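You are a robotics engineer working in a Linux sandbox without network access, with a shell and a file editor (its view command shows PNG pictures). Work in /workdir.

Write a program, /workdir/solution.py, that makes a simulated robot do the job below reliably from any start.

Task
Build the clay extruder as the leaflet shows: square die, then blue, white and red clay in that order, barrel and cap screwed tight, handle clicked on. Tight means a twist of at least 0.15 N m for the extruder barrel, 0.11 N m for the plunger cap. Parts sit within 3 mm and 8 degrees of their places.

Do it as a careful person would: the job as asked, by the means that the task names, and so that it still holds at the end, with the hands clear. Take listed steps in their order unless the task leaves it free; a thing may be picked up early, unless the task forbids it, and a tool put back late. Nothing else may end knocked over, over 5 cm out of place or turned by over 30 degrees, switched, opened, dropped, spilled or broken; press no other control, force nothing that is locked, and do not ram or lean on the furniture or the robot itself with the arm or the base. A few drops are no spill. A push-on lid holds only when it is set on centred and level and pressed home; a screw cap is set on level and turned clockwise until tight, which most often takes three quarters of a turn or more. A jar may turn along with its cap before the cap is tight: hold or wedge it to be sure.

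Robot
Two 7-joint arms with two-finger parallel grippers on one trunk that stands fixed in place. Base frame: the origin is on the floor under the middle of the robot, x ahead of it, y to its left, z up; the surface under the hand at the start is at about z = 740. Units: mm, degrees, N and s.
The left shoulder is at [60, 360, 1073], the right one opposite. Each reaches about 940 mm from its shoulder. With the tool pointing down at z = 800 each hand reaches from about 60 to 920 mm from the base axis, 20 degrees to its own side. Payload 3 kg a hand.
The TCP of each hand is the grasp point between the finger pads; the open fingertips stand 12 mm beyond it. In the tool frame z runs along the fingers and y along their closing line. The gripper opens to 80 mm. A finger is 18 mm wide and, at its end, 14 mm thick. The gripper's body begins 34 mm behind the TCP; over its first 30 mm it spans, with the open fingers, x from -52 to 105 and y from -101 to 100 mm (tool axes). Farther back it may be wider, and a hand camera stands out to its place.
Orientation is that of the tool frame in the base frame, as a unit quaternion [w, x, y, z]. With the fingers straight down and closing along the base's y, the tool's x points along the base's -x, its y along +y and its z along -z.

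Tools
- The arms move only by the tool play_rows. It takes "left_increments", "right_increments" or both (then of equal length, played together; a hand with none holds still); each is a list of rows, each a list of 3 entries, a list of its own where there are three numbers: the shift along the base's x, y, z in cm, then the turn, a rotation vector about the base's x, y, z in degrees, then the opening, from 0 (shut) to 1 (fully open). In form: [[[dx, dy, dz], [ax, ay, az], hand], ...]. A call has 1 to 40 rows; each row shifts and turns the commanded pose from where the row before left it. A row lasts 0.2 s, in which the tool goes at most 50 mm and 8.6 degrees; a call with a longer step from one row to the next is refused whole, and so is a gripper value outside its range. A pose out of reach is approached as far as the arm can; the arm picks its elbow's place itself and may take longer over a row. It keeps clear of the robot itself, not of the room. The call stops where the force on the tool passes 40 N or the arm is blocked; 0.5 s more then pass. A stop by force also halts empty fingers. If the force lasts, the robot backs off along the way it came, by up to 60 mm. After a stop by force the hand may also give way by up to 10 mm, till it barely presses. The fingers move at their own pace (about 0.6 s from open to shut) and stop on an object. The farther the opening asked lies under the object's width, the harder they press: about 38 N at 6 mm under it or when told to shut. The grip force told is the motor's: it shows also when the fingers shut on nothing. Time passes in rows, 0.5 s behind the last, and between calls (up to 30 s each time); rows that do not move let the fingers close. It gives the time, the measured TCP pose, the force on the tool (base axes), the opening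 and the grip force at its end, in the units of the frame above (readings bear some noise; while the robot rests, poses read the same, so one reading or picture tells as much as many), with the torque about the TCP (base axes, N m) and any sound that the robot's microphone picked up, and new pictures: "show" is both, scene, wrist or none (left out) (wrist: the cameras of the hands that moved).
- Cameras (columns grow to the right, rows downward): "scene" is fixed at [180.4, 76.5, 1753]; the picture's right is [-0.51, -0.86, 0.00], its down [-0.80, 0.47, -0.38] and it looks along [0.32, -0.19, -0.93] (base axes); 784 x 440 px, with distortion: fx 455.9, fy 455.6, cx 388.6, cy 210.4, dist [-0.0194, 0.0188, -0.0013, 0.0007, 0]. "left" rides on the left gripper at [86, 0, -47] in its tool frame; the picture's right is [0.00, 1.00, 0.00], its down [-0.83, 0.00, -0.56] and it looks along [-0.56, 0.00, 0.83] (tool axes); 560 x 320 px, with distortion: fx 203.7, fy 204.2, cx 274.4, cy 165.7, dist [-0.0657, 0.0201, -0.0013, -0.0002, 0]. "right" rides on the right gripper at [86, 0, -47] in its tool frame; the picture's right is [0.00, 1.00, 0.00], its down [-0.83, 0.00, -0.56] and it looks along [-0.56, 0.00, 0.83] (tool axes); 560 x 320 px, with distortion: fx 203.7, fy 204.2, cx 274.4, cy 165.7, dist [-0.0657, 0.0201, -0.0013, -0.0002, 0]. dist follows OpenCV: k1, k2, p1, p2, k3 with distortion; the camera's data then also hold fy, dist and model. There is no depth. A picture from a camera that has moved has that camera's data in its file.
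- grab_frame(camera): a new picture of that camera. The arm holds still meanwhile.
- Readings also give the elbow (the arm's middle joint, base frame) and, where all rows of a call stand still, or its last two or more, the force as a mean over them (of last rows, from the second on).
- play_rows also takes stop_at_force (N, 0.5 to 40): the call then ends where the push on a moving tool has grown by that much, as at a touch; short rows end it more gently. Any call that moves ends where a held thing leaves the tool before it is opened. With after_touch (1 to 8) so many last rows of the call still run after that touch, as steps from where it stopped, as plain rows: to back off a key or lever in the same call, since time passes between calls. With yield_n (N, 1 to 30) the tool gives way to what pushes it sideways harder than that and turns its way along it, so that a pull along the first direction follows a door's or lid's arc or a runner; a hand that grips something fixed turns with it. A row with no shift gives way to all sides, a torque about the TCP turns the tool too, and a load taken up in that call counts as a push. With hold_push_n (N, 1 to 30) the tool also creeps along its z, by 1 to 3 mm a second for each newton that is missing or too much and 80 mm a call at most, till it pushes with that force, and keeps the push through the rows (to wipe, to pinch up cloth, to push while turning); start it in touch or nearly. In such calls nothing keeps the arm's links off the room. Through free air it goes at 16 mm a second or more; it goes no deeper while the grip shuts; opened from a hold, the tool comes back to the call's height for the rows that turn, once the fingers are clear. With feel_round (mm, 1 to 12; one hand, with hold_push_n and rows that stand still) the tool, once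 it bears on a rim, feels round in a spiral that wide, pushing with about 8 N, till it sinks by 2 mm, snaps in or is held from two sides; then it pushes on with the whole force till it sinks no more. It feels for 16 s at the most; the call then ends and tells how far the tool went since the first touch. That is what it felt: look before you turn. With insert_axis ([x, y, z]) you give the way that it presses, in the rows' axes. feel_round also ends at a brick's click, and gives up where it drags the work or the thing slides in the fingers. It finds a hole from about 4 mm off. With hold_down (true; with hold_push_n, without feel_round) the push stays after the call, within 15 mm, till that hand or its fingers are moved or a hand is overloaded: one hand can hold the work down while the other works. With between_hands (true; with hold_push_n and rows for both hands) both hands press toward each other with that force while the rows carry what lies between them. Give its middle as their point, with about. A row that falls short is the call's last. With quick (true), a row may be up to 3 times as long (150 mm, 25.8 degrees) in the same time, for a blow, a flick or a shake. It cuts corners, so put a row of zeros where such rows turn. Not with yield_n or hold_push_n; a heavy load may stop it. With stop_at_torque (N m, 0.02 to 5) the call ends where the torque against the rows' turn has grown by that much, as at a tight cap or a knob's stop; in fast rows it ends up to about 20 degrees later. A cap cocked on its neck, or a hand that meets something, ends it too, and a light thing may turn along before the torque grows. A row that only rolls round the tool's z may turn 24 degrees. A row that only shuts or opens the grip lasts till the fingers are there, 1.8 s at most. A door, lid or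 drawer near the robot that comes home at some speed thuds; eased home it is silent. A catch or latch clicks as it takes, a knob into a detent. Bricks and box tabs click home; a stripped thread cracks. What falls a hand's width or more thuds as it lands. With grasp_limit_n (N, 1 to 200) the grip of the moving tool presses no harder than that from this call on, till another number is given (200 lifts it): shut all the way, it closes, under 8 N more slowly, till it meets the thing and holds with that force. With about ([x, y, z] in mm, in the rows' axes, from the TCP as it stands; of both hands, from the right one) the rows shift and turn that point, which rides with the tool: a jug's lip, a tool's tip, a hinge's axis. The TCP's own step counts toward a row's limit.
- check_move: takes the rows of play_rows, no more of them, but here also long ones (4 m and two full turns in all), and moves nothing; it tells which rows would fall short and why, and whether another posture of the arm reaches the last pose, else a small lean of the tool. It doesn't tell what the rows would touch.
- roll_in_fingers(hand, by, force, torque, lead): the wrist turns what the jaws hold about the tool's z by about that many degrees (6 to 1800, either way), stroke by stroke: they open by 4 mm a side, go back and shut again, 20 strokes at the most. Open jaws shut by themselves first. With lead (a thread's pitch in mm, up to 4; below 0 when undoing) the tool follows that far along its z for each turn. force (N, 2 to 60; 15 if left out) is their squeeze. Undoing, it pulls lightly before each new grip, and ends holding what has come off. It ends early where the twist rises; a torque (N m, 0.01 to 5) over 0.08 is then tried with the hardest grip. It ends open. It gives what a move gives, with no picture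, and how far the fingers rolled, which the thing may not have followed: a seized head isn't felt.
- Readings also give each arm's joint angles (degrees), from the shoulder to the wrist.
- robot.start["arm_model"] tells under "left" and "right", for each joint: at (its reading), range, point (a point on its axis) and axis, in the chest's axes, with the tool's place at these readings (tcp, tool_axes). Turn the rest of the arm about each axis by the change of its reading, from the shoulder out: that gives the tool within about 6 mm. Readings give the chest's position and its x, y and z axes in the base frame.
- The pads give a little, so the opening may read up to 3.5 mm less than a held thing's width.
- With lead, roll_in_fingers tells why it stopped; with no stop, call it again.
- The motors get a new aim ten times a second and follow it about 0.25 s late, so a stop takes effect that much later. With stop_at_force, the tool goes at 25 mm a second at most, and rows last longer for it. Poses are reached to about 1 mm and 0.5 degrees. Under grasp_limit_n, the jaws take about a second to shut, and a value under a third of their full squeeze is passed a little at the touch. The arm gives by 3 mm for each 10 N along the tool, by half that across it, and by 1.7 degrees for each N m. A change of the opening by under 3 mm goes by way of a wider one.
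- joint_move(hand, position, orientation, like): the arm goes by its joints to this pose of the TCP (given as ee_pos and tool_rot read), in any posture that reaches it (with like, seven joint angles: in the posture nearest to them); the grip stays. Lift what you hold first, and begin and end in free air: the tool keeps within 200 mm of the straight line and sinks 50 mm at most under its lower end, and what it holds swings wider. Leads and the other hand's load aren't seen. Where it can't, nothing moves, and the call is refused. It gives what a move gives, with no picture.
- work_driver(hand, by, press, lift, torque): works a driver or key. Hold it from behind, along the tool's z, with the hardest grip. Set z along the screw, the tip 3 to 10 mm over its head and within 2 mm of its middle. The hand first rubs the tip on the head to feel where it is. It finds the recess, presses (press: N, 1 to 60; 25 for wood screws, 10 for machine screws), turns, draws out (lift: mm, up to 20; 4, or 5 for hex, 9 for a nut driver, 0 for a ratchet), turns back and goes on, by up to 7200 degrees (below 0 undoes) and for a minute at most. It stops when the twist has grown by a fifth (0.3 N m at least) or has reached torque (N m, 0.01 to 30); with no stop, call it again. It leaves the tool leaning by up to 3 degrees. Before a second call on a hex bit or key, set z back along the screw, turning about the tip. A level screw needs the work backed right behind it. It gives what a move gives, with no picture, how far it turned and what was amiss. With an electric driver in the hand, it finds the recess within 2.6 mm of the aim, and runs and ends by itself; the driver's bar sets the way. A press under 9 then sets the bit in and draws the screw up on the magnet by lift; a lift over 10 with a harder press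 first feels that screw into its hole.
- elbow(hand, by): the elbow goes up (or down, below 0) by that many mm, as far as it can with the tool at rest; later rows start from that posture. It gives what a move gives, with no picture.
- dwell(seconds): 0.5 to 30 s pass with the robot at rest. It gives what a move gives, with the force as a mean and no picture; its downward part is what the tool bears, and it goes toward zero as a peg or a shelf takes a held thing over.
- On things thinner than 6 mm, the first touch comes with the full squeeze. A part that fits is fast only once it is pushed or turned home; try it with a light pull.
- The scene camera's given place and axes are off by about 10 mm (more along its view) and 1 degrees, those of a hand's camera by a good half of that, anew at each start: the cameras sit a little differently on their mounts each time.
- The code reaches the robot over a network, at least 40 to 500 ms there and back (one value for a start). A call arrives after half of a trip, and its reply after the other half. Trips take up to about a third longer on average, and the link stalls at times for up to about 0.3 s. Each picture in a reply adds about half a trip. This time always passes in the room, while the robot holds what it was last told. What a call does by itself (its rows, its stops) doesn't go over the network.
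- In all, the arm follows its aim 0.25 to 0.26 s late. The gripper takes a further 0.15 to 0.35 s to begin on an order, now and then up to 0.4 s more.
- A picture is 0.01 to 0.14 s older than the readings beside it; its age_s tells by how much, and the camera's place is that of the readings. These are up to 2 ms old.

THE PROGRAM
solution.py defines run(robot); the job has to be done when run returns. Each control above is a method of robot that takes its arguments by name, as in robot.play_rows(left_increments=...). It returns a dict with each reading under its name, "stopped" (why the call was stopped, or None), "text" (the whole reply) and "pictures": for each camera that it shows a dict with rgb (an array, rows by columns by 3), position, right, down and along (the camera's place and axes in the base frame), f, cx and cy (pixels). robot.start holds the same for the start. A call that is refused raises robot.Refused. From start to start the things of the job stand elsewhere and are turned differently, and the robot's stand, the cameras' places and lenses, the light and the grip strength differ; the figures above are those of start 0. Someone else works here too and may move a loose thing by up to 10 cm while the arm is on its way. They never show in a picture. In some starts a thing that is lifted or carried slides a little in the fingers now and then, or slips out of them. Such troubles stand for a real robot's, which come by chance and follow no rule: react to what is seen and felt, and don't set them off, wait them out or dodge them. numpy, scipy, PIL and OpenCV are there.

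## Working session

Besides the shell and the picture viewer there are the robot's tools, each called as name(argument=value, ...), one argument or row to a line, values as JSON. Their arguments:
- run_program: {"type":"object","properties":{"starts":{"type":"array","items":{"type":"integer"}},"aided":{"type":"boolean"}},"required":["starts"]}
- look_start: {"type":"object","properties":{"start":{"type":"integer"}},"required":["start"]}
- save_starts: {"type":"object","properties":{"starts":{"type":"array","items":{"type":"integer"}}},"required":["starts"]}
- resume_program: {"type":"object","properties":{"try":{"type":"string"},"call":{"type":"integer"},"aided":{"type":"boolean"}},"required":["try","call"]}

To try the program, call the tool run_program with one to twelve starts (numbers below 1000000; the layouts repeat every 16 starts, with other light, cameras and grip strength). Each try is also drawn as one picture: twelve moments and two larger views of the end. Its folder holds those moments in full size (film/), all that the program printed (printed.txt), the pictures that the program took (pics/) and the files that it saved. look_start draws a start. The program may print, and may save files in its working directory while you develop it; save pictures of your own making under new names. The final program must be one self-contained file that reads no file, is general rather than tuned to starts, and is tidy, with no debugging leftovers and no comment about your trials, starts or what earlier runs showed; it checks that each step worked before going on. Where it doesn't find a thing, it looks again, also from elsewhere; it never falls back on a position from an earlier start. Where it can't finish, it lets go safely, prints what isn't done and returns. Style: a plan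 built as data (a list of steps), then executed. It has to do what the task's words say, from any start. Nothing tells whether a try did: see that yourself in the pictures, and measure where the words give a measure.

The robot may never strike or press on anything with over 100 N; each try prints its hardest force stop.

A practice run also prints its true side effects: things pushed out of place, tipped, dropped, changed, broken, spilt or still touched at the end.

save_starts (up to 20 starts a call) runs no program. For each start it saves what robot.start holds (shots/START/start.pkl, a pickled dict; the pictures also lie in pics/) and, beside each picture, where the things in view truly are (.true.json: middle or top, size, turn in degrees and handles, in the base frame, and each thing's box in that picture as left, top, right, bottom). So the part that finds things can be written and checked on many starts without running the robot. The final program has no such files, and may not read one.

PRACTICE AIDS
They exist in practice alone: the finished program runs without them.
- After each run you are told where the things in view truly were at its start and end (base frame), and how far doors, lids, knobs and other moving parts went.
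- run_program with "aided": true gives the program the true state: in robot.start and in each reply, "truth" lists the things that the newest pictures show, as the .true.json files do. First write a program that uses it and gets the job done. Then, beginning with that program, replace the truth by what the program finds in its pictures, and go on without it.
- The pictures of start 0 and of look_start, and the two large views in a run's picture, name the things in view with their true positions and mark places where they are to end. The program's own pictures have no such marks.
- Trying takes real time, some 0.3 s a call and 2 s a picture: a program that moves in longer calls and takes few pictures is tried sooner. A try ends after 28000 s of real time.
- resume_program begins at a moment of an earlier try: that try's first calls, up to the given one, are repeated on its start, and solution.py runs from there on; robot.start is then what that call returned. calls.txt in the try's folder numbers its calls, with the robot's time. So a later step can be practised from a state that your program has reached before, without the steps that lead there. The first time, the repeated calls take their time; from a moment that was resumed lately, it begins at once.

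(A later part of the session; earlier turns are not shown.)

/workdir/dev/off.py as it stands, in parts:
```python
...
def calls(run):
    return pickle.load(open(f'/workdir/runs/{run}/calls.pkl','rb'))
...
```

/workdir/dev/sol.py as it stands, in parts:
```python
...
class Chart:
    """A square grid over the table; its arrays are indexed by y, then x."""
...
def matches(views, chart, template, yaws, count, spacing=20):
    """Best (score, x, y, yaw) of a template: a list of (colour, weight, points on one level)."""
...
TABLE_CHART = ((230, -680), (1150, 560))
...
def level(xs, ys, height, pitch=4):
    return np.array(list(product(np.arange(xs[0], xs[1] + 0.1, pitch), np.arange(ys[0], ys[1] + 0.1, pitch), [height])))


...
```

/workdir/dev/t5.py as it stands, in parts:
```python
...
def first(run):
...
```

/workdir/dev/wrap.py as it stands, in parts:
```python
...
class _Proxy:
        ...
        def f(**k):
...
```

```bash
cd /workdir; cat src/g_handle.py src/h_steps.py src/z_run.py
```

```text
# ---------------------------------------------------------------------------- handling parts

AWKWARD = 6  # the cost of a transfer with little room


@dataclass
class Transfer:
    """One way to take a part and to bring it to a goal without a change of grip."""
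    cost: float
    arm: Arm
    grip: Grip
    opening: float
    grasp: np.ndarray      # the tool's pose on the part
    held: np.ndarray       # the part's pose in the tool's frame
    goal: np.ndarray


def transfers(work, part, place, goal, at_start, at_goal):
    """The ways to bring a part from a pose to a goal, given the reliefs at both.

    The easiest come first; a grasp like one that has been tried counts as harder.
    """
    if not part.period:
        place = pose(place[:3, 3], swing(Z, place[:3, 2])) @ spin(bearing(place[:, 2]))
    ends = [place, place @ pose(2 * part.middle, 180 * X)][:1 + part.two_ended]
    turns = np.arange(0, 360, part.period or YAW_STEP) if tilt(goal) < 45 else [0, 180][:len(ends)]
    goals = np.array([nudged(goal, turn=turn * Z, pivot=part.middle) for turn in turns])
    found = []
    for grip in part.grips:
        pitches = np.arange(-grip.max_pitch, grip.max_pitch + 1, 7.5)
        options = [(raised(end @ grip.tool(roll, pitch), lift), end, lift) for end, roll, pitch, lift
                   in product(ends, grip.rolls, pitches, (0, 3, 5) if tilt(place) > 45 else (0,))]
        options = [option for option in options if leans(option[0]) < MAX_LEAN and abs(option[0][2, 1]) < 0.4]
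        if not options:
            continue
        grasps, lifts = np.array([option[0] for option in options]), np.array([option[2] for option in options])
        helds = inv(grasps) @ np.array([option[1] for option in options])
        releases = goals[None] @ inv(helds)[:, None]
        _, first, same = np.unique(releases.reshape(-1, 16).round(2) + 0.0, True, True, axis=0)
        releases = releases.reshape(-1, 4, 4)[first]
        twist = np.degrees(np.arccos(np.clip(np.einsum('gk,ok->og', goals[:, :3, 0], (grasps @ helds)[:, :3, 0]), -1, 1)))
        repeats = sum(norm((grasps - tried) * (60, 60, 60, 1), axis=(1, 2)) < 30 for tried in work.tried)
        extra = grip.cost + lifts / 3 + 6 * abs(grasps[:, 2, 1]) + 3 * repeats
        for arm in work.arms:
            openings = np.minimum(grip.width + np.array([24, 14]), FULL_OPENING)
            taking = np.array([arm.strain(grasps, at_start, opening) for opening in openings]) + [[0], [1]]
            giving, needed = np.full(len(releases), np.inf), np.unique(same.reshape(twist.shape)[taking.min(0) < np.inf])
            giving[needed] = np.maximum(*[arm.strain(raised(releases[needed], lift), at_goal, openings[1])
                                          for lift in (12, 45)])
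            costs = giving[same].reshape(twist.shape) + twist / 400
            totals = costs.min(1) + taking.min(0) + extra
            found += [Transfer(totals[k], arm, grip, openings[taking[:, k].argmin()], grasps[k], helds[k],
                               goals[costs[k].argmin()]) for k in np.flatnonzero(totals < np.inf)]
    return sorted(found, key=lambda transfer: transfer.cost)


def hover(work, part, ways):
    """Goes over the part by the first of the transfers that can be started, and gives that transfer."""
    relief, top = work.relief(), apply(work.places[part], part.corners)[:, 2].max()
    best = [way for arm in work.arms for way in [way for way in ways if way.arm is arm][:6]]
    for way in sorted(best, key=lambda way: way.cost):
        work.tried.append(way.grasp)
        with suppress(NoWay):
            work.go(way.arm, [raised(way.grasp, top + 28 - way.grasp[2, 3])], relief, way.opening)
            return way
    raise NoWay(f'no free way to the {part.name}')


def reach_down(arm, part, grasp):
    """Lowers the open fingers round a part."""
    arm.glide(raised(grasp, 5), 5, stop_at_force=6)
    if arm.tool[2, 3] > grasp[2, 3] + 8 or arm.lower(grasp) and arm.tool[2, 3] > grasp[2, 3] + 3:
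        raise Failed(f'the fingers met something on the way to the {part.name}')


def pick_up(work, part, ways):
    """Takes the part by one of the transfers, and gives that transfer."""
    way = hover(work, part, ways)
    arm, blockers = way.arm, work.blockers(part)
    debug('way', part.name, arm.side, round(way.cost, 1), 'pitch', round(180 - tilt(way.held)), 'open', way.opening, 'to', way.goal[:3, 3].round())
    views = [arm.picture()]
    seen = fit_part(part, views, work.places[part], (0.5, 0.5, 0.01, 0.01, 0.01, 1), (2, 1.5), blockers)
    score = agreement(part, views, seen, blockers, shaded=True)
    debug('hover', part.name, (seen - work.places[part])[:3, 3].round(1), round(score, 2))
    if score < 0.3 or norm((seen - work.places[part])[:3, 3]) > 3:
        raise Failed(f'the {part.name} is no longer where it was')
    reach_down(arm, part, way.grasp)
    offset = inv(arm.tool) @ way.grasp
    if not arm.shut_on(part, way.grip.width):
        raise Failed(f'the fingers missed the {part.name}')
    arm.part, arm.held = part, pose(offset[:3, 3] * (1, 0, 1), turn_between(pose(), offset) * Y) @ way.held
    work.last_seen[part] = work.places.pop(part)[:3, 3]
    start = arm.tool
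    arm.glide(raised(start, 30), 5, stop_at_force=15)
    if arm.tool[2, 3] < start[2, 3] + 20:
        arm.let_go()
        raise Failed(f'the {part.name} is caught on something')
    return way


def carry(work, arm, goals):
    """Brings the held part over one of the goals, and sees how it sits in the fingers by then."""
    part = arm.part
    try:
        work.go(arm, [raised(goal, lift) @ inv(arm.held) for goal in goals for lift in (25, 45)], work.relief())
    finally:
        work.last_seen[part] = arm.tool[:3, 3]
    arm.held = measure_held(part, arm.picture(), arm.held)
    debug('held', part.name, apply(arm.tool @ arm.held, part.middle).round(1), round(bearing((arm.tool @ arm.held)[:, 0])))


def feed(arm, mouth, depth, entry):
    """Lowers the held part through an opening till it is that deep or rests, which it mustn't short of the entry."""
    foot = arm.held[:3, 3]

    def reached():
        return mouth[2, 3] - apply(arm.tool, foot)[2]

    arm.glide(raised(mouth, 5) @ inv(arm.held), 4, stop_at_force=6)
    arm.settle(raised(mouth, 4) @ inv(arm.held), 0.5, foot)
    met = arm.lower(raised(mouth, -depth) @ inv(arm.held), foot)
    debug('feed', arm.part.name, met, round(reached(), 1), 'of', round(depth, 1), (arm.tool @ arm.held - mouth)[:2, 3].round(1))
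    if met and (touched := reached()) < entry:
        arm.play([arm.tool] * 3, hold_push_n=6, feel_round=4, insert_axis=[0, 0, -1])
        debug('felt', round(reached(), 1), (arm.tool @ arm.held - mouth)[:2, 3].round(1))
        if reached() < min(entry - 0.7, touched + 2.5):
            raise Failed(f'the {arm.part.name} does not go in')


def put_down(work, arm):
    """Lowers the held part till it rests, and lets go of it."""
    part = arm.part
    lowest = apply(arm.tool @ arm.held, part.corners)[:, 2].min()
    arm.glide(raised(arm.tool, work.table + 5 - lowest), 4, stop_at_force=4)
    arm.lower(raised(arm.tool, -12))
    work.note(part, arm.tool @ arm.held)
    arm.let_go()


def free_spots(work):
    """Upright poses on the bare wood with room all round, the handiest first."""
    chart, cup = Relief.chart, work.stand[:3, 3]
    free = work.bare & (work.relief().heights <= work.table)
    room = cv2.distanceTransform(free.astype(np.uint8), cv2.DIST_L2, 5) * chart.pitch
    points = cup + level((-220, 40), (-300, 240), 0, 20)
    points = points[(chart.read(room, points) > 35) & (norm(points - cup, axis=1) > 170) & (points[:, 1] > work.wall + 130)]
    spots = []
    for point in sorted(points, key=lambda point: norm(point[:2] - (600, -200)) - 3 * min(chart.read(room, point), 70)):
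        if len(spots) < 5 and all(norm(point - other) > 70 for other in spots):
            spots.append(point)
    return [pose((*point[:2], work.table)) for point in spots]


def easiest(ways):
    return ways[0].cost if ways else np.inf


def ways_aside(work, part, goal, later, direct=np.inf):
    """Transfers to a free spot from which the part is brought to the goal, in the relief by then, more easily."""
    place, relief, options = work.places[part], work.relief(part), []
    lying = [spin(yaw) @ part.stances[-1][0] for yaw in YAWS[::3] if tilt(place) > 45]
    for spot in free_spots(work):
        for attitude in [pose()] + lying:
            if (onward := easiest(transfers(work, part, spot @ attitude, goal, later, later))) < direct - 2:
                ways = transfers(work, part, place, spot @ attitude, relief, relief)
                if easiest(ways) < direct + 1:
                    options.append((easiest(ways), onward, ways))
                    if onward < AWKWARD:
                        break
        if any(onward < 2 * AWKWARD for _, onward, _ in options):
            break
    return min(options, key=lambda option: option[0] + option[1])[2] if options else []


def move_aside(work, part, ways):
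    way = pick_up(work, part, ways)
    carry(work, way.arm, [way.goal])
    put_down(work, way.arm)


def move_neighbour(work, part, goal, later):
    """Moves the nearest other loose part aside, if the hand could meet it on its way to this one."""
    gaps = {other: norm((place - work.places[part])[:2, 3]) for other, place in work.places.items() if other is not part}
    for other in sorted(gaps, key=lambda other: gaps[other] - other.length):
        if gaps[other] < 70 + other.length and work.locate(other) and (ways := ways_aside(work, other, goal, later)):
            return move_aside(work, other, ways)
    raise Failed(f'the {part.name} lies where it cannot be gripped')


def make_handy(work, part, goal, relief, limit):
    """Finds the part and gives its transfers to the goal, in the relief that the function gives.

    Where all cost more than the limit, it first moves the part aside, or else what hems it in.
    """
    for tolerated in (limit, 3 * AWKWARD, np.inf, np.inf):
        work.check_neighbours(part, work.locate(part))
        later = relief()
        ways = transfers(work, part, work.places[part], goal, later, later)
        if easiest(ways) >= tolerated and (aside := ways_aside(work, part, goal, later, easiest(ways))):
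            move_aside(work, part, aside)
        elif ways:
            return ways
        else:
            move_neighbour(work, part, goal, later)
    raise Failed(f'the {part.name} cannot be brought to its place')


def fetch(work, part, goal):
    """Finds the part and brings it over the goal. Gives the arm and the goal as turned for it."""
    way = pick_up(work, part, make_handy(work, part, goal, partial(work.relief, part), 2 * AWKWARD))
    carry(work, way.arm, [way.goal])
    return way.arm, way.goal


def free_hand(work, arm):
    """Puts what the hand holds down, on a free spot if it can, or opens it if it is shut on something that stands."""
    if arm.part:
        now = arm.tool @ arm.held
        spots = np.array([nudged(now, (spot - now)[:3, 3], yaw * Z) for spot in free_spots(work) for yaw in YAWS[::3]])
        if len(spots):
            strain = arm.strain(raised(spots, 12) @ inv(arm.held), work.relief(), arm.width + 17)
            with suppress(NoWay):
                carry(work, arm, spots[np.argsort(strain)[:8]])
        put_down(work, arm)
    elif arm.opening == 0:
        arm.let_go()


# ---------------------------------------------------------------------------- the steps

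MAX_STROKES = 10


@dataclass(frozen=True)
class Seat:
    """Heights over the table of a part's foot: at the opening that takes it, surely in it, and in its place."""
    part: Part
    mouth: float
    entry: float
    home: float


@dataclass(frozen=True)
class Twist:
    """Where over its foot the fingers hold a part, the torque (N m) to turn it to, and the turn of one stroke."""
    height: float
    width: float
    torque: float
    stroke: int = 150
    pitch: float = 0


def at_height(work, height):
    """A pose on the stand's axis, with x along the stand's front edge."""
    return raised(work.stand, height) @ spin(90)


def clear_the_way(work, seats):
    """Moves the parts aside that would be hard to take once the extruder stands tall beside them."""
    for number, seat in enumerate(seats[1:], 1):
        part, goal = seat.part, at_height(work, seat.mouth)
        built = [(earlier.part.pieces, at_height(work, earlier.home)) for earlier in seats[:number]]
        later = partial(work.relief, *[earlier.part for earlier in seats[:number + 1]], more=built)
        if part not in work.places or easiest(transfers(work, part, work.places[part], goal, later(), later())) > AWKWARD:
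            make_handy(work, part, goal, later, AWKWARD)


def lies_inside(work, seat):
    """Looks down the stand's axis: is the part the topmost thing in there?"""
    point = at_height(work, seat.mouth)[:3, 3]
    view = work.look(work.nearest_arm(point), point, 180, -34, 115, overhead=True)
    if seat.part is DIE:
        return shows_square_hole(view, at_height(work, seat.home))
    return shade_inside(view, at_height(work, seat.home + seat.part.length)) is seat.part


def drop_in(work, seat):
    """Feeds a part into the opening as far as the fingers allow, lets it drop, and feels whether it has gone."""
    part = seat.part
    if part not in work.places and lies_inside(work, seat):
        return
    arm, mouth = fetch(work, part, at_height(work, seat.mouth))
    width, depth = arm.width + 1, apply(inv(arm.held), finger_points(arm.width))[:, 2].min() - 1.2
    for _ in range(3):
        feed(arm, mouth, depth, min(depth - 1.5, seat.mouth - seat.entry))
        arm.let_go()
        arm.glide(raised(arm.tool, 2))
        if not arm.shut_on(part, width):
            break
        debug('STUCK', part.name)
        arm.part = part
        carry(work, arm, [mouth])
    else:
        raise Failed(f'the {part.name} sticks in the opening')
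    if not lies_inside(work, seat):
        raise Failed(f'the {part.name} does not lie in its place')


def height_on_stand(work, seat):
    """Looks for the part on the stand. Gives its foot's height if it stands square on the axis, else None."""
    part, home = seat.part, at_height(work, seat.home)
    work.fixtures[part] = part.pieces, raised(home, 5)
    views, blockers = work.look_twice(part, home, 0), work.blockers(part)
    places = [fit_part(part, views, raised(home, lift), (2, 2, 3, 3, 3, 5), (4, 2.5, 1.5), blockers) for lift in (0, 5, 10)]
    score, place = max(((agreement(part, views, place, blockers), place) for place in places), key=lambda fit: fit[0])
    debug('on stand', part.name, (place - home)[:3, 3].round(1), 'tilt', round(tilt(place), 1), 'yaw', round(bearing(place[:, 0]) - bearing(home[:, 0]), 1), round(score, 2))
    if score < SEEN:
        return None
    height = place[2, 3] - work.table
    if norm(apply(place, part.middle)[:2] - home[:2, 3]) > 3 or tilt(place) > 6 or height > seat.mouth - 1:
        work.note(part, place)
        return None
    work.fixtures[part] = part.pieces, at_height(work, height)
    return height


def grip_mounted(work, part, twist):
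    """Grips a part that stands on the stand's axis, so that the hand is free to turn it by a stroke."""
    place = work.fixtures[part][1]
    grips = [pose(place[:3, 3] + (twist.height - 3) * Z) @ facing(yaw, twist.pitch) @ pose(-3 * Z) for yaw in YAWS]
    without, opening, options = work.relief(part), twist.width + 17, []
    for arm in work.arms:
        joints = arm.linkage.solve(np.array(grips))
        costs = arm.linkage.strain(joints, without, opening)
        for k, grip in enumerate(grips):
            swept = np.arange(k, k - twist.stroke // YAW_STEP - 1, -1)
            if abs(np.diff(joints[swept], axis=0)).max() < 45 and costs[swept].max() < np.inf:
                options.append((costs[swept].max() + costs[k] / 10, arm, grip))
    for _, arm, grip in sorted(options, key=lambda option: option[0])[:12]:
        with suppress(NoWay):
            work.go(arm, [raised(grip, part.length - twist.height + 28)], work.relief(), opening)
            break
    else:
        raise NoWay(f'no way to grip the {part.name}')
    reach_down(arm, part, grip)
    arm.settle(grip, 0.5)
    arm.set_opening(0)
    if abs(arm.width + 1 - twist.width) > 3:
        raise Failed(f'the fingers missed the {part.name}')
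    return arm


def turn_home(work, part, twist, **options):
    """Turns a mounted part clockwise, stroke by stroke, till it resists with the torque. Tells whether it came to."""
    for _ in range(MAX_STROKES):
        arm = grip_mounted(work, part, twist)
        start = arm.tool
        pivot = apply(inv(start), np.r_[work.stand[:2, 3], start[2, 3]])
        tools = [nudged(start, turn=-turn * Z, pivot=pivot) for turn in np.linspace(0, twist.stroke, 25)[1:]]
        stopped = arm.play(tools, stop_at_torque=twist.torque, **options)['stopped']
        debug('stroke', part.name, (stopped or '')[:17], round(arm.tool[2, 3], 1), arm.read('ft_torque'), arm.read('force'), arm.read('joint angles')[[0, 2, 6]])
        arm.let_go()
        if 'torque grew' in (stopped or ''):
            return True
    return False


def screw_on(work, seat, twist):
    """Stands a part on the start of its thread, unless it is there already, and screws it down.

    The barrel looks the same from both ends, but only one of them bites: the other sinks right in and spins.
    """
    part, sank = seat.part, False
    if part in work.places or height_on_stand(work, seat) is None:
        arm, mouth = fetch(work, part, at_height(work, seat.mouth))
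        feed(arm, mouth, seat.mouth - seat.home, seat.mouth - seat.entry)
        arm.let_go()
        if (height := height_on_stand(work, seat)) is None:
            raise Failed(f'the {part.name} does not stand square on its thread')
        sank = height < seat.home + 1
    if not turn_home(work, part, twist, hold_push_n=6) and sank and part is BARREL:
        work.note(part, at_height(work, seat.home + part.length) @ FLIPPED)
        raise Failed(f'the {part.name} is upside down')
    if (height_on_stand(work, seat) or np.inf) > seat.home + 1:
        raise Failed(f'the {part.name} is not screwed home')
    work.fixtures[part] = part.pieces, at_height(work, seat.home)


def tighten(work, part, twist):
    """Turns a part on till it resists with the torque, and with it all threads under it."""
    if not turn_home(work, part, twist):
        raise Failed(f'the {part.name} does not get tight')


def click_on(work, seat):
    """Presses the handle on till it is heard to snap, and lets go without a pull, which would pop it off."""
    part = seat.part
    arm, mouth = fetch(work, part, at_height(work, seat.mouth))
    arm.last_sound = None
    feed(arm, mouth, seat.mouth - seat.home + 2, seat.mouth - seat.entry)
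    for push in (10, 20, 28):
        arm.play([arm.tool] * 4, hold_push_n=push, insert_axis=[0, 0, -1])
        if arm.last_sound == 'snap':
            break
    else:
        raise Failed(f'the {part.name} does not click on')
    arm.let_go()
    if (height := height_on_stand(work, seat)) is None:
        raise Failed(f'the {part.name} does not sit in its place')
    if height > seat.home + 1 or arm.last_sound == 'pop':
        work.note(part, at_height(work, height))
        raise Failed(f'the {part.name} has come loose')


# ---------------------------------------------------------------------------- the plan

@dataclass(frozen=True)
class Step:
    """An action on the workplace, which raises Failed unless it sees or feels that it has worked."""
    name: str
    action: Callable
    arguments: tuple = ()
    needed: bool = True


SEATS = {seat.part: seat for seat in [
    Seat(DIE, RIM_HEIGHT, 53, 42), Seat(BARREL, RIM_HEIGHT, 53.5, 48),
    Seat(BLUE, 153, 147, 48), Seat(WHITE, 153, 147, 68), Seat(RED, 153, 147, 88),
    Seat(CAP, 153, 149.5, 143.5), Seat(HANDLE, 226.5, 223, 218)]}
PLAN = [
    Step('find the stand and the parts', Workplace.take_stock),
    Step('lay the square die in the cup', drop_in, (SEATS[DIE],)),
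    Step('clear the way', clear_the_way, ([SEATS[part] for part in PARTS[1:]],), needed=False),
    Step('screw the barrel in', screw_on, (SEATS[BARREL], Twist(88, 26, 0.22))),
    Step('drop in the blue clay', drop_in, (SEATS[BLUE],)),
    Step('drop in the white clay', drop_in, (SEATS[WHITE],)),
    Step('drop in the red clay', drop_in, (SEATS[RED],)),
    Step('screw the cap on', screw_on, (SEATS[CAP], Twist(70.5, 16, 0.12))),
    Step('tighten the cap and the barrel', tighten, (CAP, Twist(14, 36, 0.3, stroke=45, pitch=-45))),
    Step('click the handle on', click_on, (SEATS[HANDLE],)),
]
ATTEMPTS = 6


def attempt(work, step):
    """Tries a step till it has worked, freeing the hands after each failure. Tells whether it has."""
    for _ in range(ATTEMPTS):
        try:
            debug('STEP', step.name)
            step.action(work, *step.arguments)
            return True
        except (Failed, work.robot.Refused) as trouble:
            print(f'{step.name}: {trouble}')
            debug('TROUBLE', trouble)
            for arm in work.arms * 2:
                with suppress(Failed, work.robot.Refused):
                    free_hand(work, arm)
    return False


def run(robot):
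    work = Workplace(robot)
    for number, step in enumerate(PLAN):
        if not attempt(work, step) and step.needed:
            print('Not done:', '; '.join(left.name for left in PLAN[number:] if left.needed))
            break
    for arm in work.arms:
        with suppress(Failed, robot.Refused):
            work.park(arm)
```

```bash
cd /workdir/dev; cat t5.py t4.py off.py cal.py wd.py res.py lg.sh build.sh wrap.py ed.py; cat ../runs/029_start82/out.txt | head -80
```

```text
from off import *
import sys,glob,os
np.set_printoptions(suppress=True,precision=1,linewidth=200)
def first(run):
    f=f'/tmp/first_{run}.pkl'
    if not os.path.exists(f):
        L=calls(run);last=dict(L[0][2]);out=[]
        for n,k,r,t in L:
            if isinstance(r,tuple): continue
            if n=='grab_frame' and len(out)<19: c=k['camera'];out.append((c,r['pictures'][c],toolof(last,c),last[c+'_grip_width']))
            elif n!='check_move': last.update(r)
        pickle.dump(out,open(f,'wb'))
    fx={'left':np.zeros(9),'right':np.zeros(9)}
    return [View(p,t,w,fx[c]) for c,p,t,w in pickle.load(open(f,'rb'))],fx
if __name__=='__main__':
  for d in sorted(glob.glob('/workdir/runs/'+sys.argv[1])):
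    run=d.split('/')[-1];V,fx=first(run);fixes=[fx['right'],fx['left']];t=time.time()
    s0,score=spot_stand(V[:9],740.);s1=s0;st,f=fit_stand(V,s1,fixes)
    print(run[:3],run[9:],s0[:2,3],round(score,2),s1[:2,3],st[:2,3],round(bearing(st[:,0]),1),'fit',' '.join('%.2f'%x for x in (min(f[v] for v in V[9:]),np.mean([f[v] for v in V[9:]]))),fixes[0][:7],fixes[1][:7],round(time.time()-t))
from t5 import *
V,fx=first(sys.argv[1]);fixes=[fx['right'],fx['left']]
s0,score=spot_stand(V[:9],740.);s1=s0;st,f=fit_stand(V,s1,fixes)
print([round(f.get(v,-1),2) for v in V])
ims=[draw(v,[(PLATE_AND_RIM,st)],2,380) for v in V[1:2]+V[4:5]+V[7:9]+V[5:6]+V[9:]]
cv2.imwrite('/tmp/m.png',np.vstack([np.hstack(ims[k:k+5]) for k in (0,5,10)]))
import sys,pickle,time
sys.path[:0]=['/workdir','/workdir/dev']
from sol import *
from mont import mont
def toolof(r,s):
    T=np.eye(4);q=r[s+'_tool_rot'];T[:3,:3]=Rotation.from_quat([*q[1:],q[0]]).as_matrix();T[:3,3]=r[s+'_ee_pos'];return T
def load(f,fixes=None):
    fixes=fixes or {'left':np.zeros(9),'right':np.zeros(9)};V=[]
    for l in pickle.load(open(f,'rb')):
        if l['cam']=='scene': continue
        v=View(l['pic'],toolof(l['read'],l['cam']),l['read'][l['cam']+'_grip_width'],fixes[l['cam']]);v.tag,v.side,v.truth=l['tag'],l['cam'],l['truth'];V.append(v)
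    return V,fixes
def draw(v,items,scale=1,crop=None):
    im=cv2.resize(v.rgb[...,::-1].astype('u1'),None,fx=scale,fy=scale,interpolation=cv2.INTER_CUBIC);c=None
    for pieces,place in items:
        P=outline(pieces,place,v)[0]
        px=(v.project(apply(place,P))+.5)*scale-.5
        if c is None: c=(v.project(apply(place,np.vstack([p.corners for p in pieces]).mean(0)))+.5)*scale
        for x,y in px.round().astype(int): im[y,x]=(255,0,255)
    if crop: im=cv2.getRectSubPix(im,(crop,crop),tuple(np.round(c)+.5))
    return im
class FakeRobot:
    class Refused(Exception): pass
    def __init__(s,L): s.L=L; s.start=L[0][2]; s.i=0
    def __getattr__(s,name):
        def f(**k):
            s.i+=1; n,kk,r,t=s.L[s.i]
            assert n==name,(s.i,n,name)
            if isinstance(r,tuple): raise s.Refused(r[1])
            return r
        return f
def calls(run):
    return pickle.load(open(f'/workdir/runs/{run}/calls.pkl','rb'))
def views_of(run,fixes=None):
    L=calls(run);fixes=fixes or {'left':np.zeros(9),'right':np.zeros(9)};V=[];last=dict(L[0][2])
    for i,(n,k,r,t) in enumerate(L):
        if isinstance(r,tuple): continue
        if n=='grab_frame':
            c=k['camera'];v=View(r['pictures'][c],toolof(last,c),last[c+'_grip_width'],fixes[c]);v.tag,v.side,v.truth,v.n,v.width=t,c,r.get('truth') or [],i,last[c+'_grip_width'];V.append(v)
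        elif n!='check_move': last.update(r)
    return L,V,fixes
from off import *
import os
def calibrated(run):
    f=f'/tmp/cal_{run}.pkl'
    if not os.path.exists(f):
        L,V,fx=views_of(run);S=V[:9];C=V[9:19];fixes=[fx['right'],fx['left']]
        st,score=spot_stand(S,740.);st,fit=fit_stand(S+C,st,fixes);pickle.dump((st,fx),open(f,'wb'))
    st,fx=pickle.load(open(f,'rb'));L,V,fx=views_of(run,fx);return L,V,st
NAMES={'square die':DIE,'extruder barrel':BARREL,'plunger cap':CAP,'tee handle':HANDLE,'clay slug':WHITE}
def in_hand(run):
    L,V,st=calibrated(run);out=[]
    for v in V:
        if v.width<30 or 66<v.width<72:
            t=[t for t in v.truth if t['name'] in NAMES and norm(np.array(t['centre'])[:2]-v.tool[:2,3])<45 and abs(t['centre'][2]-v.tool[2,3])<50]
            if t:
                t=min(t,key=lambda t:norm(t['centre']-v.tool[:3,3]));p=NAMES[t['name']]
                if t['tilt'] in(0,1,179,180): out.append((v,p,pose(t['centre'],t['yaw']*Z)@pose(-p.middle)))
    return out
from cal import *
def world(r):
    L,V,st=calibrated(r);W=V[:19]
    w=Workplace(FakeRobot(L));w.stand=st;f='/tmp/w_%s.pkl'%r
    w.fixtures['stand']=[PLATE]+STAND_BODY,st
    if not os.path.exists(f):
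        w.survey=lambda:list(W);w.measure_stand=lambda v:[];w.locate=lambda p:print('not found',p.name);w.take_stock()
        pickle.dump((w.bare,w.wall,w.backdrop,w.fixtures['tile'][1],[w.places.get(p) for p in PARTS]),open(f,'wb'))
    w.bare,w.wall,w.backdrop,tile,pl=pickle.load(open(f,'rb'));w.fixtures['tile']=TILE,tile
    for p,q in zip(PARTS,pl):
        if q is not None: w.note(p,q)
    return w
def d(ws): return '%s c%.1f p%.0f w%d n%d'%(ws[0].arm.side[0],ws[0].cost,180-tilt(ws[0].held),ws[0].grip.width,len(ws)) if ws else 'NONE'
def show(R,f='/tmp/m.png'):
    im=np.clip((np.maximum(R.heights,R.for_body[...,0]*0)-740)*1.5,0,255).astype('u1');b=np.clip((R.for_body[...,0]-740)*1.5,0,255).astype('u1')
    cv2.imwrite(f,np.hstack([im,b]))
# res.py run...: short verdict from the last truth seen is not available unaided; prints troubles and key numbers
import sys,re
for r in sys.argv[1:]:
    t=open(f'/workdir/runs/{r}/out.txt').read().split('\n');o=[]
    for l in t:
        if l.startswith('## '):
            w=l[3:].split()
            if w[0]=='TROUBLE': o.append('\n  !'+l[11:110]+'\n  ')
            elif w[0]=='way': o.append(f'{w[1]}:{re.search(r"(right|left) ([0-9.]+) pitch ([0-9]+)",l).expand(r"\1 c\2 p\3").replace("right","R").replace("left","L")}')
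            elif w[0]=='felt': o.append('felt')
            elif w[0]=='STUCK': o.append('STUCK')
            elif w[0]=='bore': o.append(l[8:].replace('  ',' '))
            elif w[0]=='hole': o.append('hole'+w[1])
            elif w[0]=='on': o.append('z'+l.split(']')[0].split()[-1]+'/'+w[-1])
            elif w[0]=='roll': o.append('r'+w[-2])
            elif w[0]=='tighten': o.append('T'+(re.search(r'row (\d+)',l) or [0,'-'])[1])
            elif w[0]=='pull': o.append('pull'+w[1])
            elif w[0]=='in':
                n=[float(x) for x in l.split('[')[1].split(']')[0].split()]
                if n[0]>3 or abs(n[1])>3 or float(w[-2])<.55: o.append(f'(slid {n[0]} {n[1]} {w[-2]})')
        elif 'Traceback' in l: o.append('CRASH')
    print(r,'refused',sum('REFUSED' in l for l in t),'\n  ',' '.join(o))
#!/bin/sh
# lg.sh run [pattern]: debug lines, with truth of the picture before 'in hand' lines
awk '/PIC/{p=$0} /^## (in hand|on stand)/{if(p~/\(/)print "   " substr(p,1,150); p=""} /^## /{print NR": "substr($0,4,170)} /REFUSED|Traceback/{print}' /workdir/runs/$1/out.txt | grep -E "${2:-.}"
#!/bin/sh
cd /workdir; cat src/[a-z]_*.py > /tmp/all.py
(cat /tmp/all.py; echo; echo 'def debug(*a): print("##",*a)') > dev/sol.py
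if [ "$1" = final ]; then grep -v '^ *debug(' /tmp/all.py > solution.py; elif [ -n "$1" ]; then cat /tmp/all.py dev/wrap.py $2 $3 > solution.py; fi

# ---- dev wrapper
import pickle as _pk, traceback as _tb, time as _time
_LOG=[]; _OUT=open('out.txt','w')
def note(*a):
    print(*a,file=_OUT); _OUT.flush()
def debug(*a):
    note('##',*a)
    if a[0]=='STEP': _P.tag=a[1]
class _Proxy:
    def __init__(s,r): s._r=r; s.start=r.start; s.Refused=r.Refused; s.n=0; s.last=dict(r.start); s.truth={}; s.tag=''; _LOG.append(('start',{},r.start,''))
    def __getattr__(s,name):
        def f(**k):
            s.n+=1
            try: rep=getattr(s._r,name)(**k)
            except s._r.Refused as e:
                _LOG.append((name,k,('refused',str(e)),s.tag)); note(f'[{s.n}]',name,'REFUSED',e); raise
            _LOG.append((name,k,rep,s.tag))
            o={a:b for a,b in k.items() if 'increm' not in a and a not in('hand','position','orientation','like')}
            side=k.get('hand') or k.get('camera') or ('left' if 'left_increments' in k else 'right')
            if name=='grab_frame':
                note(f'[{s.n}] PIC',side,[(t['name'][:8],t['centre'],t['yaw'],t['tilt']) for t in rep.get('truth') or [] if any(w in t['name'] for w in('square','slug','barrel','cap','handle')) and s.truth.get(t['name']+str(t['centre']))!=(t['yaw'],t['tilt'])])
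                for t in rep.get('truth') or []: s.truth[t['name']+str(t['centre'])]=(t['yaw'],t['tilt'])
            elif name=='check_move':
                if any('fall' in a for a in rep): note(f'[{s.n}] check',rep['text'][:260].replace('\n',' '))
            else:
                ex={a:b for a,b in rep.items() if not a.startswith(('left','right','chest','text','truth','pictures','stops so far')) and a!='t' and b is not None}
                note(f'[{s.n}] {rep["t"]:.0f}s',name[:4],side[0],len(k.get(side+'_increments',[])),o or '',rep[side+'_ee_pos'],'F',rep[side+'_force'],'Tz',rep[side+'_ft_torque'][2],'w',rep[side+'_grip_width'],'E',int(rep[side+'_elbow'][1]),ex or '')
            return rep
        return f
_run=run
def run(robot):
    global _P
    _P=_Proxy(robot); t=_time.time(); c=_time.process_time()
    try: globals().get('experiment',_run)(_P)
    except BaseException:
        note(_tb.format_exc()); print(_tb.format_exc()[-600:])
    finally:
        _pk.dump(_LOG,open('calls.pkl','wb')); print('calls',_P.n,'real',round(_time.time()-t),'cpu',round(_time.process_time()-c))
def sub(path, old, new):
    path='/workdir/src/'+path
    s=open(path).read()
    assert s.count(old)==1,(path,old,s.count(old))
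    open(path,'w').write(s.replace(old,new))
## STEP find the stand and the parts
[1] 1s play l 2  [519.1, 144.0, 1039.7] F [-0.4, -0.5, -1.4] Tz 0.0 w 80.1 E 333 
[2] 5s join l 0  [420.0, 385.7, 1090.3] F [0.0, 0.2, 0.3] Tz 0.0 w 80.1 E 350 
[3] 6s join r 0  [439.7, -340.0, 1044.9] F [-0.3, 0.1, 0.9] Tz -0.03 w 79.9 E -361 
[4] PIC right [('square d', [574.0, 191.0, 761.0], -77.0, 0), ('clay slu', [825.0, 7.0, 750.0], 44.0, 0), ('clay slu', [896.0, -370.0, 750.0], -145.0, 0), ('clay slu', [765.0, -186.0, 750.0], 93.0, 0), ('extruder', [672.0, 125.0, 802.0], -77.0, 0), ('plunger ', [825.0, -124.0, 781.0], 5.0, 0), ('tee hand', [702.0, -99.0, 750.0], -17.0, 0)]
[5] 8s join r 0  [600.7, -339.9, 1044.6] F [0.0, -0.4, -0.3] Tz 0.01 w 79.9 E -354 
[6] PIC right []
[7] 10s join r 0  [740.3, -339.5, 1045.0] F [0.0, 0.7, -0.1] Tz -0.02 w 79.9 E -354 
[8] PIC right []
[9] 12s join r 0  [740.4, -111.6, 1044.5] F [0.6, 0.2, 0.3] Tz 0.01 w 79.9 E -277 
[10] PIC right []
[11] 14s join r 0  [600.5, -110.3, 1044.8] F [0.2, -0.7, -0.3] Tz 0.0 w 79.9 E -294 
[12] PIC right []
[13] 16s join r 0  [440.3, -109.4, 1044.5] F [1.4, 0.1, 0.0] Tz -0.01 w 79.9 E -329 
[14] PIC right []
[15] 20s join r 0  [420.6, -385.5, 1090.2] F [-0.1, 0.0, 1.1] Tz 0.0 w 79.9 E -350 
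[16] 24s join l 0  [740.1, 140.2, 1044.7] F [0.3, 0.4, -0.5] Tz 0.0 w 80.1 E 287 
[17] PIC left []
[18] 25s join l 0  [599.5, 140.0, 1045.2] F [0.4, 0.6, 0.3] Tz 0.0 w 80.1 E 302 
[19] PIC left []
[20] 27s join l 0  [439.1, 139.6, 1045.1] F [0.7, 0.3, -0.5] Tz 0.0 w 80.1 E 338 
[21] PIC left []
[22] 32s join l 0  [253.3, 551.8, 893.7] F [-0.1, -0.7, 0.1] Tz -0.03 w 80.1 E 359 
[23] PIC left []
[24] 34s join l 0  [297.4, 544.8, 913.6] F [0.0, -0.9, 0.0] Tz 0.02 w 80.1 E 390 
[25] PIC left []
[26] 38s join l 0  [268.1, 583.0, 910.7] F [-0.1, -0.8, -0.1] Tz -0.02 w 80.1 E 345 
[27] PIC left []
[28] 42s join l 0  [307.0, 489.7, 908.7] F [0.5, 0.2, 0.3] Tz -0.03 w 80.1 E 363 
[29] 43s play l 1  [307.9, 488.3, 892.9] F [0.0, 0.2, -0.8] Tz 0.03 w 80.1 E 365 
[30] PIC left []
[31] 45s play l 2  [307.8, 488.2, 921.5] F [0.2, 0.8, -0.4] Tz -0.01 w 80.1 E 355 
[32] 49s join l 0  [299.6, 548.9, 921.1] F [-0.3, -0.1, 0.6] Tz 0.01 w 80.1 E 349 
[33] 50s play l 2  [300.0, 549.8, 892.4] F [-0.1, -0.4, 0.3] Tz -0.02 w 80.1 E 368 
[34] PIC left []
[35] 53s join l 0  [420.1, 385.5, 1090.4] F [-0.3, 0.5, 0.4] Tz -0.01 w 80.1 E 349 
[36] 56s join r 0  [352.0, 376.1, 916.3] F [0.4, -0.2, 0.6] Tz 0.05 w 79.9 E -125 
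[37] PIC right []
[38] 57s join r 0  [366.4, 352.1, 929.1] F [0.1, 0.4, 0.5] Tz 0.02 w 79.9 E -141 
[39] PIC right []
[40] 59s join r 0  [342.6, 391.6, 907.1] F [0.0, 0.7, -0.4] Tz 0.02 w 79.9 E -112 
[41] PIC right []
[42] 60s join r 0  [351.5, 375.6, 915.6] F [-0.6, 0.5, 0.1] Tz -0.02 w 79.9 E -124 
[43] PIC right []
[44] 61s join r 0  [351.9, 375.5, 915.6] F [0.8, 0.7, -0.2] Tz 0.01 w 79.9 E -121 
[45] PIC right []
## TROUBLE the stand does not show clearly
## STEP find the stand and the parts
[46] 66s join r 0  [440.3, -340.4, 1044.9] F [-1.0, -0.1, 0.6] Tz 0.01 w 79.9 E -360 
[47] PIC right []
[48] 68s join r 0  [600.5, -339.8, 1044.5] F [0.5, 0.0, 0.1] Tz 0.0 w 79.9 E -355 
[49] PIC right []
[50] 70s join r 0  [740.5, -340.2, 1044.5] F [0.1, -0.6, 0.3] Tz 0.02 w 79.9 E -352 
[51] PIC right []
[52] 72s join r 0  [740.5, -111.4, 1045.0] F [-0.8, 0.0, -1.1] Tz -0.01 w 79.9 E -277 
[53] PIC right []
[54] 75s join r 0  [600.3, -110.3, 1044.7] F [-0.1, 0.1, 0.3] Tz 0.01 w 79.9 E -290 
[55] PIC right []
[56] 77s join r 0  [439.8, -109.7, 1044.8] F [-0.6, -0.2, -0.3] Tz 0.03 w 79.9 E -329 
[57] PIC right []
[58] 80s join r 0  [420.5, -385.4, 1089.4] F [-0.4, -0.5, -1.3] Tz -0.03 w 79.9 E -349 
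[59] 84s join l 0  [740.2, 140.0, 1044.6] F [-0.2, 0.2, 0.1] Tz -0.01 w 80.1 E 287 
[60] PIC left []
[61] 86s join l 0  [599.6, 139.9, 1044.7] F [0.6, 0.2, 0.5] Tz -0.01 w 80.1 E 304 
[62] PIC left []
[63] 88s join l 0  [439.2, 140.2, 1045.2] F [-0.2, 0.2, -0.1] Tz 0.0 w 80.1 E 334 
[64] PIC left []
[65] 92s join l 0  [278.6, 520.4, 901.7] F [-0.8, 0.7, -0.8] Tz 0.04 w 80.1 E 340 
[66] PIC left []
[67] 93s join l 0  [296.8, 548.6, 913.1] F [0.5, -0.9, -0.5] Tz -0.04 w 80.1 E 395 
[68] PIC left []
[69] 98s join l 0  [267.3, 585.7, 910.7] F [-0.4, -0.7, 0.4] Tz 0.02 w 80.1 E 343 
[70] PIC left []
[71] 103s join l 0  [279.3, 520.4, 901.7] F [0.1, 0.1, -0.1] Tz 0.02 w 80.1 E 339 
[72] PIC left []
[73] 104s play l 1  [279.1, 520.0, 905.9] F [-0.4, 0.2, -0.2] Tz 0.01 w 80.1 E 335 
[74] 109s join l 0  [299.9, 552.5, 905.9] F [0.0, 0.0, -1.0] Tz -0.01 w 80.1 E 359 
[75] 109s play l 1  [300.1, 552.8, 891.1] F [-1.3, 0.4, 0.4] Tz 0.02 w 80.1 E 366 
[76] PIC left []
[77] 112s join l 0  [419.9, 385.3, 1089.6] F [-0.1, -0.9, 0.1] Tz 0.02 w 80.1 E 350 
```

```bash
cd /workdir/dev; cat > t6.py <<'EOF'
from t5 import *
def cands(V,table=740.,kind=0):
    plate, around = level((-40, 50), (-45, 45), table + 4, 5), level((-55, 65), (-60, 60), table + 4, 5)
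    around = around[(abs(around[:, :2] - (5, 0)) > 54).any(1)]
    template = [[('dark', 1, plate), ('dark', -1, around)],[('dark', 1, plate), ('dark', -.5, around),('wood',.5,around),('wood',-.5,plate)]][kind]
    return matches(V, Chart(*TABLE_CHART, 3), template, np.arange(-42, 43, 3), 3, 80)
if __name__=='__main__':
  for d in sorted(glob.glob('/workdir/runs/'+sys.argv[1])):
    run=d.split('/')[-1]
    if not os.path.exists(d+'/calls.pkl'): continue
    V,fx=first(run)
    print(run,*['| '+' '.join('%.2f(%d,%d)'%c[:3] for c in cands(V[:9],kind=k)) for k in (0,1)])
EOF
time python t6.py '02*'
```

```text
020_start34 | 0.61(710,-35) 0.51(266,511) 0.40(269,97) | 1.09(710,-32) 0.57(1055,520) 0.57(269,118)
020_start39 | 0.64(761,-128) 0.62(272,511) 0.45(1001,517) | 1.12(761,-128) 0.70(272,508) 0.65(362,415)
020_start41 | 0.71(557,-80) 0.45(1097,442) 0.38(899,487) | 1.20(557,-80) 0.62(896,481) 0.60(536,-389)
020_start47 | 0.69(560,-80) 0.39(896,493) 0.34(803,-314) | 1.19(560,-80) 0.70(893,478) 0.57(803,478)
021_start33 | 0.59(614,-26) 0.41(854,-95) 0.37(245,499) | 1.05(614,-26) 0.57(836,-92) 0.52(950,535)
021_start40 | 0.76(557,-77) 0.40(899,508) 0.38(791,-149) | 1.25(557,-77) 0.65(893,481) 0.57(770,-146)
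021_start45 | 0.67(605,-29) 0.38(878,529) 0.37(920,-260) | 1.15(605,-29) 0.56(566,-305) 0.55(878,529)
021_start46 | 0.56(704,-32) 0.52(269,514) 0.41(1043,520) | 1.00(707,-32) 0.68(305,439) 0.65(305,280)
022_start36 | 0.65(656,-80) 0.56(269,421) 0.54(269,286) | 1.13(656,-80) 0.77(269,421) 0.75(266,286)
022_start37 | 0.72(608,-29) 0.42(926,-92) 0.41(1103,166) | 1.19(608,-29) 0.61(569,-299) 0.56(926,-95)
022_start38 | 0.63(659,-32) 0.45(269,145) 0.42(269,262) | 1.11(659,-32) 0.60(263,145) 0.56(905,-209)
022_start42 | 0.71(560,-74) 0.46(902,511) 0.34(827,-269) | 1.19(560,-77) 0.74(899,490) 0.57(809,490)
023_start43 | 0.69(659,-134) 0.44(266,124) 0.38(1004,433) | 1.17(659,-134) 0.76(998,433) 0.66(566,-344)
023_start44 | 0.76(557,-83) 0.51(905,508) 0.35(764,-230) | 1.26(557,-83) 0.81(902,487) 0.59(743,-221)
023_start46 | 0.56(704,-32) 0.53(269,514) 0.42(1043,520) | 1.00(704,-32) 0.68(302,439) 0.65(1043,535)
023_start62 | 0.70(707,-29) 0.59(269,508) 0.42(272,103) | 1.18(707,-29) 0.67(269,118) 0.67(275,469)
024_start48 | 0.80(557,-77) 0.44(866,-359) 0.41(899,481) | 1.29(557,-77) 0.73(896,481) 0.60(863,-356)
024_start53 | 0.54(608,-23) 0.38(251,505) 0.36(929,-83) | 0.96(608,-23) 0.58(569,-302) 0.49(926,-89)
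025_start52 | 0.66(659,-83) 0.52(269,451) 0.52(1007,511) | 1.10(659,-80) 0.77(1004,490) 0.70(263,454)
025_start59 | 0.64(662,-125) 0.48(269,112) 0.40(269,265) | 1.10(662,-125) 0.76(1007,433) 0.63(266,115)
026_start52 | 0.66(659,-83) 0.52(1007,511) 0.51(269,295) | 1.11(659,-80) 0.76(1004,490) 0.67(260,451)
026_start59 | 0.65(662,-125) 0.48(269,118) 0.42(269,433) | 1.11(662,-125) 0.76(1007,433) 0.64(269,118)
027_start64 | 0.74(560,-83) 0.48(896,508) 0.42(860,-362) | 1.23(560,-83) 0.82(893,478) 0.61(860,-365)
027_start65 | 0.73(608,-32) 0.41(845,-95) 0.35(962,529) | 1.21(608,-32) 0.67(572,-305) 0.59(830,-98)
027_start66 | 0.69(707,-29) 0.56(269,514) 0.47(1037,520) | 1.19(704,-29) 0.71(269,118) 0.70(1037,529)
027_start67 | 0.68(605,-26) 0.39(1088,247) 0.38(251,508) | 1.16(608,-26) 0.62(782,-119) 0.57(569,-293)
027_start68 | 0.57(665,-77) 0.50(269,292) 0.49(269,454) | 1.03(665,-77) 0.68(269,127) 0.66(260,460)
027_start69 | 0.76(608,-26) 0.44(929,-86) 0.35(1106,166) | 1.24(608,-26) 0.59(929,-89) 0.57(575,-293)
027_start70 | 0.62(659,-32) 0.62(269,508) 0.56(269,280) | 1.08(659,-32) 0.79(269,274) 0.79(272,472)
027_start71 | 0.69(761,-128) 0.43(1022,511) 0.43(278,511) | 1.17(761,-128) 0.62(1007,505) 0.58(269,121)
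028_start72 | 0.76(557,-77) 0.42(896,508) 0.36(794,-149) | 1.25(557,-77) 0.68(893,481) 0.58(770,-149)
028_start73 | 0.66(569,-80) 0.44(887,514) 0.41(1097,436) | 1.13(569,-80) 0.72(887,493) 0.60(1109,445)
028_start74 | 0.60(563,-80) 0.46(893,508) 0.30(827,-278) | 1.05(563,-80) 0.74(893,484) 0.55(800,484)
028_start75 | 0.71(653,-131) 0.46(260,139) 0.44(260,256) | 1.19(653,-131) 0.78(992,439) 0.64(254,133)
028_start76 | 0.72(557,-83) 0.45(893,484) 0.34(767,-215) | 1.19(557,-80) 0.79(890,472) 0.56(746,-212)
028_start77 | 0.67(602,-26) 0.40(941,520) 0.39(911,-239) | 1.13(602,-26) 0.64(941,529) 0.55(911,-233)
028_start78 | 0.67(710,-35) 0.57(269,514) 0.39(1043,520) | 1.16(710,-35) 0.76(308,430) 0.66(308,259)
028_start79 | 0.74(563,-80) 0.44(902,508) 0.34(800,-305) | 1.23(563,-80) 0.78(899,481) 0.60(815,481)
029_start73 | 0.66(569,-80) 0.44(887,514) 0.40(1097,442) | 1.12(569,-80) 0.72(887,493) 0.59(1109,442)
029_start74 | 0.59(563,-80) 0.46(893,508) 0.30(827,-278) | 1.04(563,-80) 0.73(893,484) 0.56(800,484)
029_start75 | 0.71(653,-131) 0.46(269,139) 0.44(269,259) | 1.19(653,-131) 0.78(992,439) 0.65(254,139)
029_start82 | 0.57(269,511) 0.56(710,-35) 0.40(269,121) | 1.03(710,-35) 0.64(272,478) 0.62(269,121)
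real	0m50.795s
user	0m50.840s
sys	0m1.571s
```

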